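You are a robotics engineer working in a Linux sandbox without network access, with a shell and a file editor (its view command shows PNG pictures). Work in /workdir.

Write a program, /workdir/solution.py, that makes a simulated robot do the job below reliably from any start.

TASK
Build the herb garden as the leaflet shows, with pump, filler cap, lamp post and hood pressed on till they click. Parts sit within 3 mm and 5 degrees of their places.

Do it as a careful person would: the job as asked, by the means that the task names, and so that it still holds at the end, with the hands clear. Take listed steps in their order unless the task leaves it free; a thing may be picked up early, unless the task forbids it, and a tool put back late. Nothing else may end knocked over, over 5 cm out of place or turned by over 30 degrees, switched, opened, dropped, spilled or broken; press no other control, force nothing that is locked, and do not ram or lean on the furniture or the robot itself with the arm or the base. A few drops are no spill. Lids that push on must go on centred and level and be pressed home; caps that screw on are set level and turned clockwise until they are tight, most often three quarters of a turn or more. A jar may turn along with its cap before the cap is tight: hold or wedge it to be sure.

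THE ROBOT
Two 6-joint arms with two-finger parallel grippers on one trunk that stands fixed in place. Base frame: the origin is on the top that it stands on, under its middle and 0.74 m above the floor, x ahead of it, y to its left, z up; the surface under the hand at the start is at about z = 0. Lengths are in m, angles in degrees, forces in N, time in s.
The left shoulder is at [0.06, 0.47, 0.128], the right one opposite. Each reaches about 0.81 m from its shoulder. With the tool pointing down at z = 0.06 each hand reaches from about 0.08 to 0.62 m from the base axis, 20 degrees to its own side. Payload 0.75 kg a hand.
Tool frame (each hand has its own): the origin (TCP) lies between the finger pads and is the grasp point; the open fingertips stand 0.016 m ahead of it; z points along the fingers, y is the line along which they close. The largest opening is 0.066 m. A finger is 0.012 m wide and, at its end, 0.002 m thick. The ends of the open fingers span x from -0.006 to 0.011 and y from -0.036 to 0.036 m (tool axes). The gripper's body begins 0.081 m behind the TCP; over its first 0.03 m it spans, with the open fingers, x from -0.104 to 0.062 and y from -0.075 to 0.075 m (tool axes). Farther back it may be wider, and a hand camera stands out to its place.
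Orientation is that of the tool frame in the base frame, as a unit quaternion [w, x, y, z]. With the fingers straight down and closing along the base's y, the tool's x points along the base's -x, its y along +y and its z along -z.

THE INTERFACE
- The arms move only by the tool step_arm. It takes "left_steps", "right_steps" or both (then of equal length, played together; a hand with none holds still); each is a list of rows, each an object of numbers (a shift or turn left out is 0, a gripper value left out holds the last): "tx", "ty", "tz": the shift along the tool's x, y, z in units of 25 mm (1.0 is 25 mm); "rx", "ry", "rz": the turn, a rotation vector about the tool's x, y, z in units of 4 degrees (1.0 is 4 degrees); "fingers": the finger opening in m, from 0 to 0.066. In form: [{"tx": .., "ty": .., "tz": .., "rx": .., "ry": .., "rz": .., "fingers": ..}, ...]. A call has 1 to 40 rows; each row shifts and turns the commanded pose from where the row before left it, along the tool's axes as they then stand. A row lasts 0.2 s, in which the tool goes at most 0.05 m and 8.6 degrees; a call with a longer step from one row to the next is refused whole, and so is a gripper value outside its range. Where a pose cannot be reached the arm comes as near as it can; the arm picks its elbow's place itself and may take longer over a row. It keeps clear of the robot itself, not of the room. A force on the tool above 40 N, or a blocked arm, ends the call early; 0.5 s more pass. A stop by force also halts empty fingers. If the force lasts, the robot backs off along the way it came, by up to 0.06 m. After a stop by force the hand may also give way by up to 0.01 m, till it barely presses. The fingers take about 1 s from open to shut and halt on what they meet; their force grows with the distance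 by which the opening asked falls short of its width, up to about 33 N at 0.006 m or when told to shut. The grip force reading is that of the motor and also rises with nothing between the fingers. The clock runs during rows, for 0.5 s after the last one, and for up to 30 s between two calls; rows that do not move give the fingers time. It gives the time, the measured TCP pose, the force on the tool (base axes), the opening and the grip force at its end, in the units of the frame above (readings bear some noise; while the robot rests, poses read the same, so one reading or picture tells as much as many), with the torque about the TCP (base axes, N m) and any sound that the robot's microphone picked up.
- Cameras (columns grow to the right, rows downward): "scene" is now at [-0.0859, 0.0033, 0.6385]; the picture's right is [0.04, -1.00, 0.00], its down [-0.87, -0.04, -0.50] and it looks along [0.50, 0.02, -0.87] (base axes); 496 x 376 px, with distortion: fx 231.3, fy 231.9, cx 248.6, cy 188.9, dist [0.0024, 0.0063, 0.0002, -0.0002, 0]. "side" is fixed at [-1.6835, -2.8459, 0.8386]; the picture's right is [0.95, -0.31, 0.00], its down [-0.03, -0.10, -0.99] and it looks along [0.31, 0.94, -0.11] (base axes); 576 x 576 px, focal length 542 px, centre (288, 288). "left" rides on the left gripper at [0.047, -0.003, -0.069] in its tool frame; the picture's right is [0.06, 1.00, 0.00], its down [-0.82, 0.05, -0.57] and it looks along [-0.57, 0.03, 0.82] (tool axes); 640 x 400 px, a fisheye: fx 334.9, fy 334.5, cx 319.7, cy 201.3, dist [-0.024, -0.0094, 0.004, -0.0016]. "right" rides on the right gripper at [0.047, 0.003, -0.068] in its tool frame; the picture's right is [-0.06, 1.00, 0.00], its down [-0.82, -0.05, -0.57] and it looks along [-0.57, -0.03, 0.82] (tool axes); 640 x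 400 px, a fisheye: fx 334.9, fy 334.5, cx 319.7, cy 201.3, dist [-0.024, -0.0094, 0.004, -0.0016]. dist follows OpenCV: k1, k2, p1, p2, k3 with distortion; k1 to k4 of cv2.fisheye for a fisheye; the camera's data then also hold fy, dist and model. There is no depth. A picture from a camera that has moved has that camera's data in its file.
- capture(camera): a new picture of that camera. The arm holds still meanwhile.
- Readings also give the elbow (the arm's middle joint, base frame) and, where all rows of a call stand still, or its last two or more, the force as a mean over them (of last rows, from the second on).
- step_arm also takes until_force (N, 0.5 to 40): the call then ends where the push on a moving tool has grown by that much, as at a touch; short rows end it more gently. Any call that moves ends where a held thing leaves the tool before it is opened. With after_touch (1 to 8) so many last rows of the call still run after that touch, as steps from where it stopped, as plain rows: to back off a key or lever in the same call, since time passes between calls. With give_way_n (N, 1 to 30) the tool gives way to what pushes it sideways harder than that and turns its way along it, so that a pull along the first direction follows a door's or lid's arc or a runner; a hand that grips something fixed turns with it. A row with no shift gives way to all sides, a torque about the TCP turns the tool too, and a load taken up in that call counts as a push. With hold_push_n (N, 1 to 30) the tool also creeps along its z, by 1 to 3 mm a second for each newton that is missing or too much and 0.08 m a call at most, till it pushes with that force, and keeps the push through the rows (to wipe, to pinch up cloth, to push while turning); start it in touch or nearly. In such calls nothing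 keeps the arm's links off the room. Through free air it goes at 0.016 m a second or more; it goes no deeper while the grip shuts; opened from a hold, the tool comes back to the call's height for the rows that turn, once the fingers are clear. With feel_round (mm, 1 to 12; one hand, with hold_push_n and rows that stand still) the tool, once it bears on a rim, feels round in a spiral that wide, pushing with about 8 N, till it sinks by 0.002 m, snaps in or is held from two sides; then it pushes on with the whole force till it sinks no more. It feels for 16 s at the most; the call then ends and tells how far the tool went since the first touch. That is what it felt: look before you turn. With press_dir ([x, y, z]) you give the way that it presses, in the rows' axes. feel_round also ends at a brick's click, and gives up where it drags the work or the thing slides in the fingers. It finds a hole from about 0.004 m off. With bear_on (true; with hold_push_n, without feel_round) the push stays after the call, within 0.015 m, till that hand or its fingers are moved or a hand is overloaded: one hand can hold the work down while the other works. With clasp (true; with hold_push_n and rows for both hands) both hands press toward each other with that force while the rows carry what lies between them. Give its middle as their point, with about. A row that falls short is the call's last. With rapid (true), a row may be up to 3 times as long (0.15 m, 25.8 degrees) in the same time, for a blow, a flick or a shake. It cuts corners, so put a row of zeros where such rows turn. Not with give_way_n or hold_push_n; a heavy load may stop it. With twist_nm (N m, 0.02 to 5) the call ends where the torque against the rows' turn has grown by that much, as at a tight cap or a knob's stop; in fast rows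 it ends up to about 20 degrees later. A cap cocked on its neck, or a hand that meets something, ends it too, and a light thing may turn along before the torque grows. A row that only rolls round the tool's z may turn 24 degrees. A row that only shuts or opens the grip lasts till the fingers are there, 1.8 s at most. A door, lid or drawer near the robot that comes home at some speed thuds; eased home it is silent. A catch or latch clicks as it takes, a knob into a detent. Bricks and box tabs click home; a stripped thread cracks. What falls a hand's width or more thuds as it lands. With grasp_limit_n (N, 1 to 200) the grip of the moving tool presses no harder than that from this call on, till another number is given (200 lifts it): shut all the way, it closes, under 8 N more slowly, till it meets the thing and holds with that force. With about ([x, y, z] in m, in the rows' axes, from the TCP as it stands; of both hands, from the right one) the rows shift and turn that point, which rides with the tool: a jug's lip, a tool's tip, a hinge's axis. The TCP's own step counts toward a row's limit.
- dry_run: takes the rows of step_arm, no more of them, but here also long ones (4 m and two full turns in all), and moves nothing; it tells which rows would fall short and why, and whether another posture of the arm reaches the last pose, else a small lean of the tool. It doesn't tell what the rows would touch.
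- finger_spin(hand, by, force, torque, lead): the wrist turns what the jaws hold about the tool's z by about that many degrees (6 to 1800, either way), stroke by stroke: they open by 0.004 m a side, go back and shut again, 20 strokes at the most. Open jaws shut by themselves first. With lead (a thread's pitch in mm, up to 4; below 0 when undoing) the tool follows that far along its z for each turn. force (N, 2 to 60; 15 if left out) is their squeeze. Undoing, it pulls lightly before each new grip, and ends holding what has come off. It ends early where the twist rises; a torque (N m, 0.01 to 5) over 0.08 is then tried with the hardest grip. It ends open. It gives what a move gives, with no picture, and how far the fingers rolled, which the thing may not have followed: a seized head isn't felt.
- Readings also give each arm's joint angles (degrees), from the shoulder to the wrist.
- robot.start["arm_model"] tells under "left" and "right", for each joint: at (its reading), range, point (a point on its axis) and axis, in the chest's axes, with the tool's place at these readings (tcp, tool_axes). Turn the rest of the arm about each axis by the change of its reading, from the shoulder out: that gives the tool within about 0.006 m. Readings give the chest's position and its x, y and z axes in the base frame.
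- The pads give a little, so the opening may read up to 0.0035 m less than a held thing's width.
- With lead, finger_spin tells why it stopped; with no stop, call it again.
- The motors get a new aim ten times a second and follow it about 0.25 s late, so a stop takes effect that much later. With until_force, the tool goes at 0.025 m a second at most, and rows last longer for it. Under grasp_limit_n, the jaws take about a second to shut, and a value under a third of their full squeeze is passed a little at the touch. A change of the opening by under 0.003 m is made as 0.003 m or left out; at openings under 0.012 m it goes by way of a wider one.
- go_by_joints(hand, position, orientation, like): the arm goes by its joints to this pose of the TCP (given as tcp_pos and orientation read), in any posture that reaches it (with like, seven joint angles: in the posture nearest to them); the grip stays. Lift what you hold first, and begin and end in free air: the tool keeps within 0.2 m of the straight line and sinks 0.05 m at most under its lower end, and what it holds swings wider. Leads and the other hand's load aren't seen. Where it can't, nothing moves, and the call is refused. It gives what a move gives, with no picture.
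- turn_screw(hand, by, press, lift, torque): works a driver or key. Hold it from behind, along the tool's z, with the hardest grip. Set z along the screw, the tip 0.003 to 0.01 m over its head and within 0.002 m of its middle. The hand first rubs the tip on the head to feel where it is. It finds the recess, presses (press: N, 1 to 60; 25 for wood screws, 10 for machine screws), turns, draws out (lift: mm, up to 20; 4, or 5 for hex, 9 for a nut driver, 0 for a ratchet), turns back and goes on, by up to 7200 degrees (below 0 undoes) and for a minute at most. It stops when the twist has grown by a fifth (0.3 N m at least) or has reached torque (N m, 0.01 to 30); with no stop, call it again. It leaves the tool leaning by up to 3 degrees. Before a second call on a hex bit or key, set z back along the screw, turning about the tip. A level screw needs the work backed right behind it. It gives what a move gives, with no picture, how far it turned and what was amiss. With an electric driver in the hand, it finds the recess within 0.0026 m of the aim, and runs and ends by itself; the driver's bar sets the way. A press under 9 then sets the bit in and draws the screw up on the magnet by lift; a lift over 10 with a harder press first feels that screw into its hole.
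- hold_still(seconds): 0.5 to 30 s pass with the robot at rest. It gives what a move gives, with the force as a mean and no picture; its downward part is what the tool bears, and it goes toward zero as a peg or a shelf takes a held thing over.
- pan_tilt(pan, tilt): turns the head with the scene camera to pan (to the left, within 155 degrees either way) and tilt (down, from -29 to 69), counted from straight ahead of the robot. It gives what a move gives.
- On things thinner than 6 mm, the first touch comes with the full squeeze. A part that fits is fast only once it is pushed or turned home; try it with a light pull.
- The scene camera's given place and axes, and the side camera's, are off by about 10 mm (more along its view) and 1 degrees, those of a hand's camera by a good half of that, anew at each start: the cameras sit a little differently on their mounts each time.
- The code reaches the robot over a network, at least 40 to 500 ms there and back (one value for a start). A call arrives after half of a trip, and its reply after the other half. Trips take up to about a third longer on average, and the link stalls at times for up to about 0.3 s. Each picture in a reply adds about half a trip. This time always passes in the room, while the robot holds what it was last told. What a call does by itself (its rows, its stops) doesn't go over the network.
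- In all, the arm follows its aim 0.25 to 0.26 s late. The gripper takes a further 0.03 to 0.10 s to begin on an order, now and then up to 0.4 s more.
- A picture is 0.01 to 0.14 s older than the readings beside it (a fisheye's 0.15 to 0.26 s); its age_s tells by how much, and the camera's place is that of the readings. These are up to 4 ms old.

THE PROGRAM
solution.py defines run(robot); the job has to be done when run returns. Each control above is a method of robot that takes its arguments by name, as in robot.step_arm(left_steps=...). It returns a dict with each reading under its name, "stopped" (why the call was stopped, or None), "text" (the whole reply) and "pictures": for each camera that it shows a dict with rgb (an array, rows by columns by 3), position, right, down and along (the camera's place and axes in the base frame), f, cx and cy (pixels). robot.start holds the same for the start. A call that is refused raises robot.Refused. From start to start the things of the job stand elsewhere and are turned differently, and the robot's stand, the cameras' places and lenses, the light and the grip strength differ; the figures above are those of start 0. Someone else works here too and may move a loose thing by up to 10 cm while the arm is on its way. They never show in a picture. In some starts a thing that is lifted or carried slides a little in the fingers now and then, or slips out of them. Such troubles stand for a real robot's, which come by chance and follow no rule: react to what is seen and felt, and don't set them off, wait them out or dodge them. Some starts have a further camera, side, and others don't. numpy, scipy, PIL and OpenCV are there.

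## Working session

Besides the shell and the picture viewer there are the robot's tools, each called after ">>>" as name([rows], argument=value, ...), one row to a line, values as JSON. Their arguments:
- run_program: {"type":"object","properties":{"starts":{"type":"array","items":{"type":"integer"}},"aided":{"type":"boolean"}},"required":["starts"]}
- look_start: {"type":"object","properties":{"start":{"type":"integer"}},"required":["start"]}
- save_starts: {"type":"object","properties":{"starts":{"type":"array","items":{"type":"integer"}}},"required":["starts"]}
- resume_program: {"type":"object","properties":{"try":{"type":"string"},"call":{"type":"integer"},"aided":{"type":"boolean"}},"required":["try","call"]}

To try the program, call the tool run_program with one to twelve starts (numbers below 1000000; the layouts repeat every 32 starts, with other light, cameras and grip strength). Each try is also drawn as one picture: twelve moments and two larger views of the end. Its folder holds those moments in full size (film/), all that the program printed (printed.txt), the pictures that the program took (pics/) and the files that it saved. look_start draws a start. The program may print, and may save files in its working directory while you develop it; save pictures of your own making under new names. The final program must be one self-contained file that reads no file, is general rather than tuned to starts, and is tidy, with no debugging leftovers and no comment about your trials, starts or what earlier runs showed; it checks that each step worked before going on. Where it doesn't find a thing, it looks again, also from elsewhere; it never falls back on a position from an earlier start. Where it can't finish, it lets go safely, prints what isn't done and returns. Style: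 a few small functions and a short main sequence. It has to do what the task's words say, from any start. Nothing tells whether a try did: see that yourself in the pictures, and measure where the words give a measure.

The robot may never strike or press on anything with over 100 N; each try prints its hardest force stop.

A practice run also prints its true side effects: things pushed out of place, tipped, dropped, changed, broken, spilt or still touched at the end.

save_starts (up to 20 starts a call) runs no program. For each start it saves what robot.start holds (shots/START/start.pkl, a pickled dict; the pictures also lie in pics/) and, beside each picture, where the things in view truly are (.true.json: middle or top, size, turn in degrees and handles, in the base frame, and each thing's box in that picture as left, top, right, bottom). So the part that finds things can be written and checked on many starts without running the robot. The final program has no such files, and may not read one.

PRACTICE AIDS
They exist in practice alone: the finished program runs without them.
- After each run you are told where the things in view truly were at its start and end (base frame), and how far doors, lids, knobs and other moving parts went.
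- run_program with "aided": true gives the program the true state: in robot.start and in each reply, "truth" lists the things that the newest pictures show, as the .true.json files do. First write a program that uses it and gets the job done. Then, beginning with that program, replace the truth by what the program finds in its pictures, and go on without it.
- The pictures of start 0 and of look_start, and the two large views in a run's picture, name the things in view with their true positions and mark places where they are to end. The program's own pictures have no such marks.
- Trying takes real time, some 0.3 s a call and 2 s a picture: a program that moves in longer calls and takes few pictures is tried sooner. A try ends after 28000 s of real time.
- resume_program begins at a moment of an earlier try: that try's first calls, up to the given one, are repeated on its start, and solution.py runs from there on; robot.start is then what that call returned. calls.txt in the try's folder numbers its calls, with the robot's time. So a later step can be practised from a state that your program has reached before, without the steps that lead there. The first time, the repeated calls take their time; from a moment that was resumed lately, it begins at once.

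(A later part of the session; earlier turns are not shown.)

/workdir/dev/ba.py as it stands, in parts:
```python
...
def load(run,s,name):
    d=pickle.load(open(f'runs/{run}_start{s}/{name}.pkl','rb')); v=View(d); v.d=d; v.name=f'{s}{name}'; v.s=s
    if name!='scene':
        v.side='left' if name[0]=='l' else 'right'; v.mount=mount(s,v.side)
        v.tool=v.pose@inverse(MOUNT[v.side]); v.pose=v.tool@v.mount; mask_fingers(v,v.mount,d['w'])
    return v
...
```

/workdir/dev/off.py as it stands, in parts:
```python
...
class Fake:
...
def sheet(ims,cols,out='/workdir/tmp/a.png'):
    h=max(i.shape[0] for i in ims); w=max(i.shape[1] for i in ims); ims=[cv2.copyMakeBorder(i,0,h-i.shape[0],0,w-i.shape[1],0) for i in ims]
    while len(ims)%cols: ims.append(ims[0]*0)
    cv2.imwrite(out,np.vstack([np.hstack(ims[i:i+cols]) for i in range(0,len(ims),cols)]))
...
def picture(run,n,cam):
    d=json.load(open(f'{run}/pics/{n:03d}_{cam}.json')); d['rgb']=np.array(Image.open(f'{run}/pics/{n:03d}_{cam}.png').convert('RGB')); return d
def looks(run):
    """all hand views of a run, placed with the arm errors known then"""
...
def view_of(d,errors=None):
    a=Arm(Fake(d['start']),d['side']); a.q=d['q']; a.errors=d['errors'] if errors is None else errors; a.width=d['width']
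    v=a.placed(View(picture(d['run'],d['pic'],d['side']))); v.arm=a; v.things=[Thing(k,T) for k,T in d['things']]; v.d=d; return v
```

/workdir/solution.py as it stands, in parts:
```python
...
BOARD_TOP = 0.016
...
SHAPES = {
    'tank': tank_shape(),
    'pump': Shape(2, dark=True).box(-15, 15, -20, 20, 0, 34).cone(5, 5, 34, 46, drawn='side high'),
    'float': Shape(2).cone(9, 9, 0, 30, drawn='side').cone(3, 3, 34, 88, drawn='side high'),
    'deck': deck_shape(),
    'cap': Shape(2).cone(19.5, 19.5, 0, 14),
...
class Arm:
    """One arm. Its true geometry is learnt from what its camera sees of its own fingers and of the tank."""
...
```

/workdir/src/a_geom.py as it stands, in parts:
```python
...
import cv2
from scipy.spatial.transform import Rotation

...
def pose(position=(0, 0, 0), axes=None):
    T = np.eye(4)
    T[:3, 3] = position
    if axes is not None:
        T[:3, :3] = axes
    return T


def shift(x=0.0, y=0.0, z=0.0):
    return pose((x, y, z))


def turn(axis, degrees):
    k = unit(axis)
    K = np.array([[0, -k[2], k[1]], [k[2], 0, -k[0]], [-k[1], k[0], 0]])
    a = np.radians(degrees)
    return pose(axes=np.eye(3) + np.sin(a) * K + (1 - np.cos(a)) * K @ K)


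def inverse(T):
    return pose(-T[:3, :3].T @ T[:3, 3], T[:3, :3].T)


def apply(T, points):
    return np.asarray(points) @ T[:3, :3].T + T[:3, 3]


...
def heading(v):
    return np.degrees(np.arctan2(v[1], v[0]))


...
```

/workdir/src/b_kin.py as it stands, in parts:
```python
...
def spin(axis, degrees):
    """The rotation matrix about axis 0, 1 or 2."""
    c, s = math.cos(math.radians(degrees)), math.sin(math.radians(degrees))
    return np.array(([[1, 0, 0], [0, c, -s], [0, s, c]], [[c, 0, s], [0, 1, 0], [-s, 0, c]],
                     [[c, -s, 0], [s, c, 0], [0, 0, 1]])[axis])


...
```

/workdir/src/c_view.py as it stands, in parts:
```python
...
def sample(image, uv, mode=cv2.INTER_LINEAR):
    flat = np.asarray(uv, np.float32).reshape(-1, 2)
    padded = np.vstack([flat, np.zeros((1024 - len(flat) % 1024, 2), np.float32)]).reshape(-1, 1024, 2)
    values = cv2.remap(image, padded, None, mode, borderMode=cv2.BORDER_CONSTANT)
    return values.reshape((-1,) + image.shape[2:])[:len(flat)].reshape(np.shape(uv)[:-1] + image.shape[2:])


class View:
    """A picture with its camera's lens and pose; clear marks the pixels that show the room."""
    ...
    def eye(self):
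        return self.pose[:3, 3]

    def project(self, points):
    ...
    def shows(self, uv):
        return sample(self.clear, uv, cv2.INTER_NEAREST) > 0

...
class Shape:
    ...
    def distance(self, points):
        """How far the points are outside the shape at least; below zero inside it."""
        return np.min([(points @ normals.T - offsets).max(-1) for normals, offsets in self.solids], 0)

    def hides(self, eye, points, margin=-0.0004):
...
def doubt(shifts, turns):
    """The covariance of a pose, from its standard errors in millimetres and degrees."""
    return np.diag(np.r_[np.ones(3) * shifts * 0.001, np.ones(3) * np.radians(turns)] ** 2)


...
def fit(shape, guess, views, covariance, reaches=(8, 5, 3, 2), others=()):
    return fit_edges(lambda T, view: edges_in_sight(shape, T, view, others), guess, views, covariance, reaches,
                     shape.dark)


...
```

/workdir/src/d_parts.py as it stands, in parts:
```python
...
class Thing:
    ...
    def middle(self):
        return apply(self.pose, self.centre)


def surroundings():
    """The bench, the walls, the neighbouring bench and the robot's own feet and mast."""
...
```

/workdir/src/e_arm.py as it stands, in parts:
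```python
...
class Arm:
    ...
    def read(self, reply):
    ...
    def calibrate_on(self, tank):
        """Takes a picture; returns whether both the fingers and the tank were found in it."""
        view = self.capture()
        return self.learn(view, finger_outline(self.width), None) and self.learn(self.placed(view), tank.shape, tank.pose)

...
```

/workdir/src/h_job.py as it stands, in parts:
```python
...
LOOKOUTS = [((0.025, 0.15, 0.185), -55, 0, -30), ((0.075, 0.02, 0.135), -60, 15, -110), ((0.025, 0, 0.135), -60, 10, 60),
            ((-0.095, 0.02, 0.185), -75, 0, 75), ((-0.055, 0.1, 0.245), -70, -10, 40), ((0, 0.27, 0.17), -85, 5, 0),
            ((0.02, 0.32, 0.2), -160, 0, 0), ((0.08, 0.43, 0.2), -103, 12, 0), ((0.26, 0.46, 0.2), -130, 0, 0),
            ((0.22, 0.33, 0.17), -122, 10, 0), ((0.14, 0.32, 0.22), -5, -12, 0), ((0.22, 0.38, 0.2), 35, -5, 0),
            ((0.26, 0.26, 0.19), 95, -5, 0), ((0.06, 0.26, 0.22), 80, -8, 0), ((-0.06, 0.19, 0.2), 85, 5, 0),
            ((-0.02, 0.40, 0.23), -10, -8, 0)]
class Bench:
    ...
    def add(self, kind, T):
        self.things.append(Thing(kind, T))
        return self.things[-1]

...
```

View /workdir/tmp/a.png

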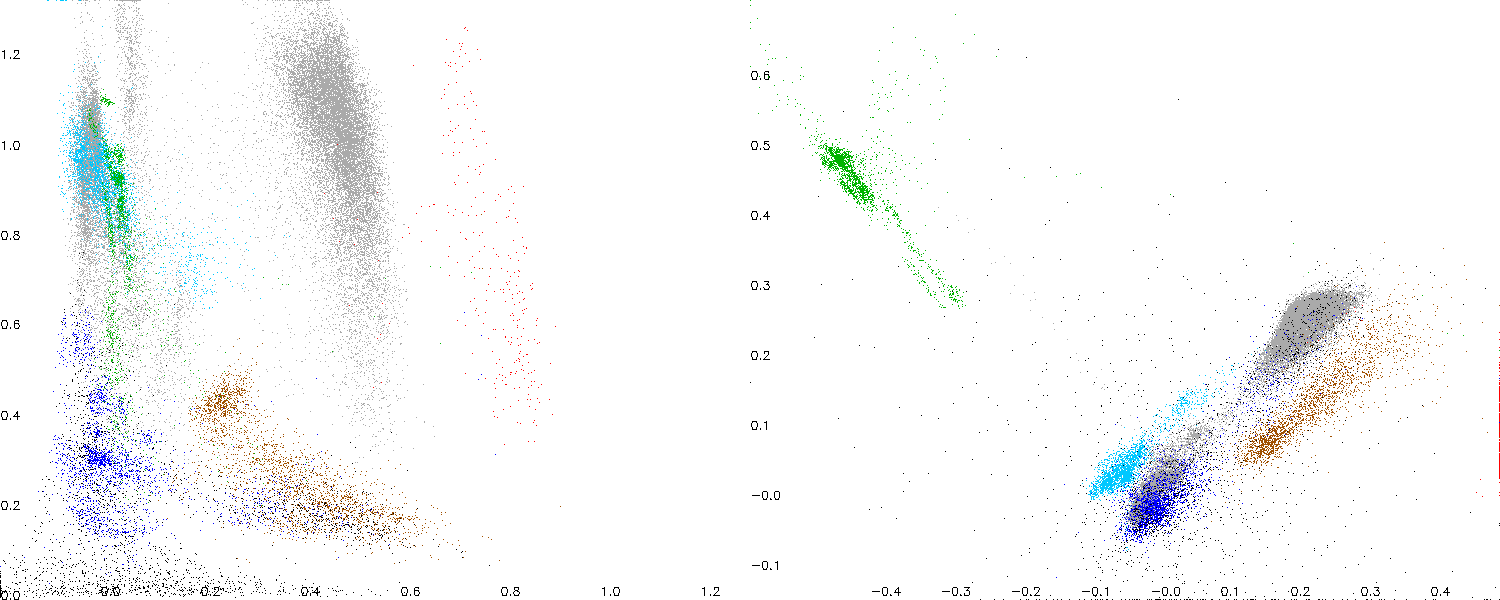

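```bash
cd /workdir; cat > src/g_find.py <<'E'


# ---------------------------------------------------------------- finding things

DARK, GREEN, RED, PALE = 1, 2, 3, 4
CELL = 0.004


def white_of(views):
    """The colour that this camera gives to grey."""
    pixels = np.vstack([view.image[::4, ::4][view.clear[::4, ::4] > 0] for view in views])
    level = pixels.mean(1)
    pixels = pixels[(level > np.median(level)) & (np.ptp(pixels, axis=1) < 0.25 * level) & (pixels.max(1) < 245)]
    return np.median(pixels / pixels.mean(1, keepdims=True), 0).astype(np.float32)


def tints_of(view, white):
    """Marks the pixels that have the colour of a part."""
    r, g, b = cv2.split(cv2.blur(view.image, (3, 3)) / white)
    top = np.maximum(np.maximum(r, g), b) + 1
    level = np.percentile(top[::4, ::4][view.clear[::4, ::4] > 0], 60)
    tints = np.zeros(top.shape, np.uint8)
    tints[(g - b) - 1.2 * (r - g) > 0.06 * top] = PALE
    tints[top < level * (0.6 - 0.45 * np.maximum(r - b, 0) / top)] = DARK
    tints[g - np.maximum(r, b) > 0.18 * top + 4] = GREEN
    tints[r - np.maximum(g, b) > 0.45 * top + 8] = RED
    return tints


def agreement(points, views, screens=()):
    """For each tint and point, how well the views agree that the point has this tint."""
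    votes = np.zeros((5, len(points)), np.float32)
    for view in views:
        near = np.flatnonzero(np.linalg.norm(points - view.eye, axis=1) < 0.5)
        uv = view.project(points[near])
        tint, seen = sample(view.tints, uv, cv2.INTER_NEAREST), view.shows(uv)
        plain = np.flatnonzero(seen & (tint == 0))
        for screen in screens:
            back = inverse(screen.pose)
            seen[plain] &= ~screen.shape.hides(apply(back, view.eye), apply(back, points[near[plain]]))
        votes[tint[seen], near[seen]] += 1
    return votes / (votes + votes[0] + 0.6)


class Hull:
    """The cells of space that look like a part from all sides, apart from those of the known things."""

    def __init__(self, views, things, low, high):
        self.low = np.array(low) - 16 * CELL
        size = ((np.array(high) - self.low) / (2 * CELL)).astype(int) + 8
        coarse = np.indices(size - 16).reshape(3, -1).T + 8
        likely = np.zeros(size, bool)
        likely[tuple(coarse.T)] = agreement(self.low + (2 * coarse + 0.5) * CELL, views)[1:].max(0) > 0.5
        self.cells = np.argwhere(likely.repeat(2, 0).repeat(2, 1).repeat(2, 2))
        self.size = 2 * size
        self.values = np.ones((5, len(self.cells)))
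        for thing in things:
            self.clear(thing, 0.012 if thing.kind in ('fixed', 'leaflet') else 0.0 if thing.kind == 'board' else 0.005)
        screens = [thing for thing in things if thing.kind in ('tank', 'board')]
        self.values = np.clip(3 * agreement(self.points, views, screens) - 1.6, 0, 1)
        self.keep(self.values[1:].max(0) > 0)

    @property
    def points(self):
        return self.low + self.cells * CELL

    def keep(self, chosen):
        self.cells, self.values = self.cells[chosen], self.values[:, chosen]

    def clear(self, thing, margin):
        self.keep(thing.shape.distance(apply(inverse(thing.pose), self.points)) > margin)

    def lump(self, tint):
        """The middle of the thickest lump of a tint and how full the space round it is."""
        points, values = self.points[self.values[tint] > 0], self.values[tint][self.values[tint] > 0]
        if not len(points):
            return np.zeros(3), 0.0
        tree = cKDTree(points)
        fullness = np.array([values[near].sum() for near in tree.query_ball_point(points[::3], 3.1 * CELL)]) / 123
        return points[3 * np.argmax(fullness)], fullness.max()

    def placings(self, kind, spot, count):
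        """The poses of a part near this spot in which it best fills the hull."""
        tint, probes, turns = template(kind)
        origin = np.round((spot - self.low) / CELL).astype(int) - 24
        local = self.cells - origin
        inside = ((local >= 0) & (local < 49)).all(1)
        grid = np.zeros((49, 49, 49), np.float32)
        grid[tuple(local[inside].T)] = self.values[tint, inside]
        centres = np.argwhere(grid > 0.3)
        centres = centres[np.linalg.norm(centres - 24, axis=1) < 5.5]
        strides, flat = np.array([49 * 49, 49, 1]), grid.ravel()
        best = []
        for R, offsets in zip(turns, probes):
            values = flat[(centres @ strides)[:, None] + offsets @ strides]
            scores = values[:, :PROBES].mean(1) - 0.7 * values[:, PROBES:].mean(1)
            best.append((scores.max(), pose(self.low + (origin + centres[scores.argmax()]) * CELL, R)))
        best.sort(key=lambda item: -item[0])
        return [(score, T @ pose(-Thing(kind, T).centre)) for score, T in best[:count]]


PROBES = 80
TINTS = {'pot': DARK, 'plug': DARK, 'pump': DARK, 'cap': GREEN, 'float': RED, 'dome': PALE}


@lru_cache(None)
def template(kind):
    """A part's tint, and for many turns of it the cells that lie within it and just outside it."""
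    part = Thing(kind, np.eye(4))
    points = np.random.default_rng(0).uniform(-1, 1, (60000, 3)) * (part.radius + 0.007)
    depth = part.shape.distance(points + part.centre)
    points = np.vstack([points[depth < -0.001][:PROBES], points[(depth > 0.003) & (depth < 0.007)][:PROBES]])
    turns = [(turn(Z, bearing) @ turn(X, tilt) @ turn(Z, roll))[:3, :3] for tilt in range(0, 181, 18)
             for bearing in np.linspace(0, 360, 1 + int(22 * math.sin(math.radians(tilt))), endpoint=False)
             for roll in (range(0, 180, 22) if kind == 'pump' else [0])]
    return TINTS[kind], [np.round(points @ R.T / CELL).astype(int) for R in turns], turns


def merit(found):
    return (found.share - 0.3) * found.count


def look_alikes(kind, T):
    """The poses in which a part has nearly the same outline as in this one."""
    if kind == 'pump':
        centre, turns = 0.017 * Z, Rotation.create_group('O').as_matrix()
        turns = [R for R in turns if R[:, 1].sum() > 0]
    else:
        centre, turns = Thing(kind, T).centre, [np.eye(3), spin(0, 180)]
    return [T @ pose(centre, R) @ pose(-centre) for R in turns]


def best_views(views, point, count):
    """The views that show this point from nearest."""
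    showing = [view for view in views if view.shows(view.project(point + 0.012 * np.vstack([X, Y, -X, -Y]))).sum() > 2]
    return sorted(showing, key=lambda view: np.linalg.norm(view.eye - point))[:count]


def fit_part(kind, guess, views, others, shifts=4, turns=12, reaches=(8, 5, 3, 2)):
    """Fits a part to the views, turning it about its middle."""
    lever = np.eye(6)
    lever[:3, 3:] = np.cross(np.eye(3), Thing(kind, guess).centre)
    return fit(SHAPES[kind], guess, views, lever @ doubt(shifts, turns) @ lever.T, reaches, others)


def levelled(T, z):
    return shift(T[0, 3], T[1, 3], z) @ turn(Z, heading(T[:3, 0]))
E
sed -i 's/^from scipy.spatial.transform import Rotation/from scipy.spatial import cKDTree\nfrom scipy.spatial.transform import Rotation/' src/a_geom.py
cat > dev/p1.py <<'E'
exec(open('/workdir/dev/off.py').read()); exec(open('dev/aid.py').read())
def dataset(run):
    L=looks(run); s=list(L.values())[0]['start']; T=json.load(open(f'shots/{s%32}/pics/000_scene.true.json'))['things']
    f=[t for t in T if t['name']=='level float'][0]['centre']; tank=Thing('tank',shift(f[0]-0.1553,f[1]-0.300,BOARD_TOP)); views=[]
    cache='tmp/cal_%s.pkl'%run; E=pickle.load(open(cache,'rb')) if glob.glob(cache) else {}
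    for side in ('left','right'):
        ds=[d for d in L.values() if d['side']==side][:len(LOOKOUTS)]
        if side not in E:
            a=Arm(Fake(s),side)
            for d in ds: a.q=d['q']; a.width=d['width']; a.capture=lambda: View(picture(d['run'],d['pic'],side)); a.calibrate_on(tank)
            E[side]=a.errors
        vs=[view_of(d,E[side]) for d in ds]; w=white_of(vs)
        for v in vs: v.tints=tints_of(v,w)
        views+=vs
    pickle.dump(E,open(cache,'wb'))
    things=surroundings()+[tank,Thing('board',tank.pose@shift(0.0903,-0.004,-BOARD_TOP)),Thing('leaflet',shift(0.52,tank.pose[1,3],0))]
    return views,things,T
if __name__=='__main__':
  ims=[]
  for s in (4,21,28,8):
    views,things,T=dataset('009_start%d'%s); t0=time.time(); h=Hull(views,things,(0.02,-0.6,0),(0.72,0.6,0.12)); print(s,len(h.cells),time.time()-t0)
    A=np.full((h.size[0],h.size[1],3),255,np.uint8)
    for t,c in ((4,(255,200,0)),(1,(0,0,0)),(2,(0,180,0)),(3,(0,0,255))):
        M=np.zeros(h.size[:2]); np.add.at(M,tuple(h.cells[:,:2].T),h.values[t]); a=np.clip(M/8,0,1)[...,None]**0.7; A=(A*(1-a)+a*np.array(c)).astype(np.uint8)
    ims.append(cv2.resize(A[::-1,::-1][10:-10,10:-10],None,fx=2.2,fy=2.2))
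  sheet(ims,2)
E
python dev/p1.py
```

```text
4 98847 1.4611890316009521
21 100521 1.2975597381591797
28 92784 1.1664061546325684
8 92826 1.3100218772888184
```

View /workdir/tmp/a.png

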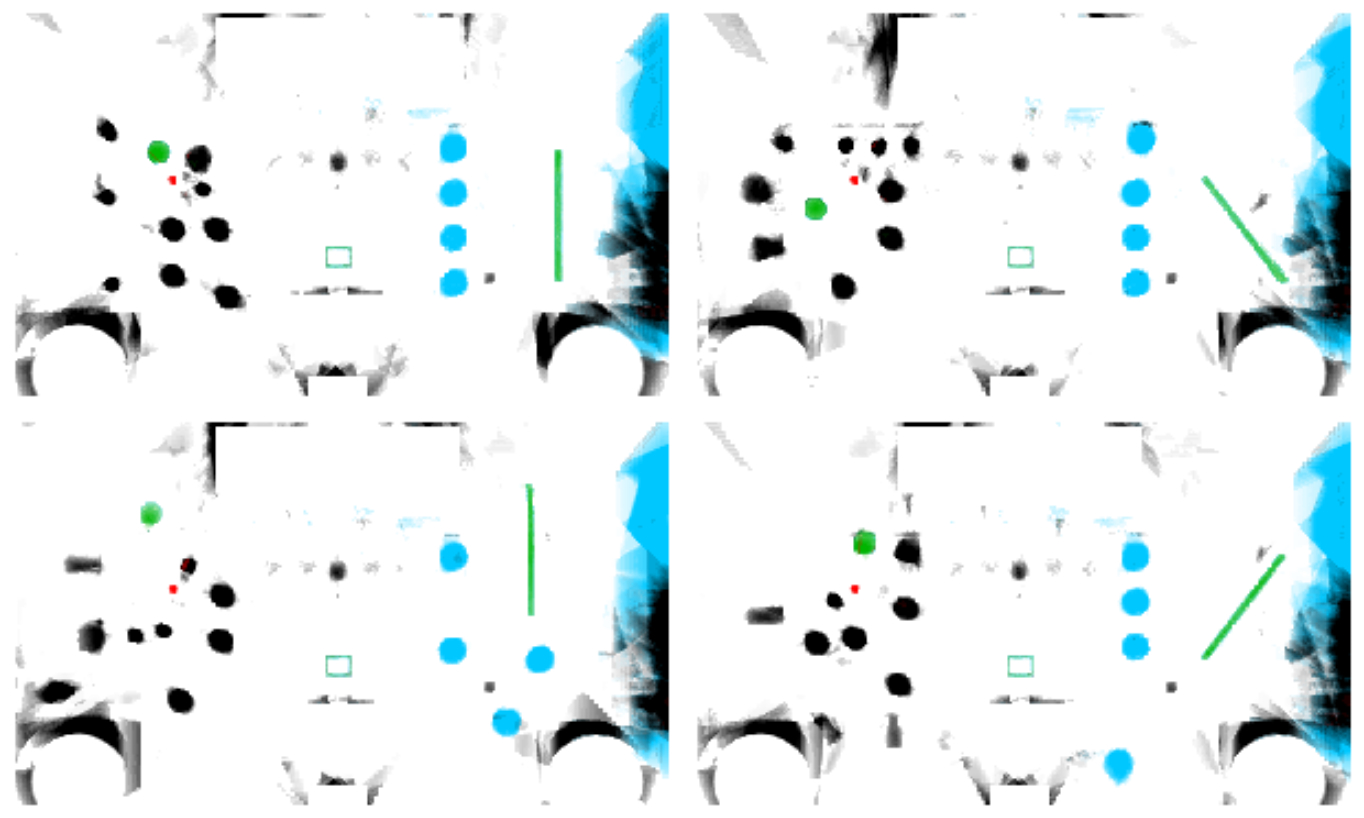

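```bash
cd /workdir; wc -l src/* dev/*; ls runs
```

```text
    68 src/a_geom.py
    54 src/b_kin.py
   260 src/c_view.py
    68 src/d_parts.py
   199 src/e_arm.py
   196 src/f_plan.py
   147 src/g_find.py
    55 src/h_job.py
    21 dev/aid.py
    70 dev/ba.py
    64 dev/ba2.py
     2 dev/build.sh
    22 dev/c1.py
    26 dev/c2.py
    18 dev/cov.py
    25 dev/crops.py
    28 dev/e1.py
    29 dev/e2.py
    32 dev/e3.py
    13 dev/f1.py
     4 dev/f2.py
    38 dev/f3.py
    13 dev/f4.py
    76 dev/fingfit.py
    45 dev/head.py
    29 dev/k1.py
    22 dev/kin0.py
    47 dev/lib0.py
    22 dev/lib1.py
    26 dev/m1.py
    11 dev/m10.py
    18 dev/m11.py
    30 dev/m2.py
    24 dev/m3.py
    53 dev/m4.py
    59 dev/m5.py
    30 dev/m6.py
    15 dev/m7.py
    20 dev/m8.py
    13 dev/m9.py
    74 dev/mod0.py
    14 dev/mont.py
    38 dev/off.py
    26 dev/p1.py
     8 dev/show.py
     9 dev/sim.py
    10 dev/t1.py
    14 dev/t2.py
    26 dev/t3.py
     9 dev/t4.py
    68 dev/vis0.py
    55 dev/x1.py
    15 dev/x2.py
  2358 total
003_start0
004_start0
004_start16
004_start4
005_start0
005_start16
005_start4
006_start4
007_start21
007_start4
008_start21
009_start21
009_start28
009_start4
009_start8
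```

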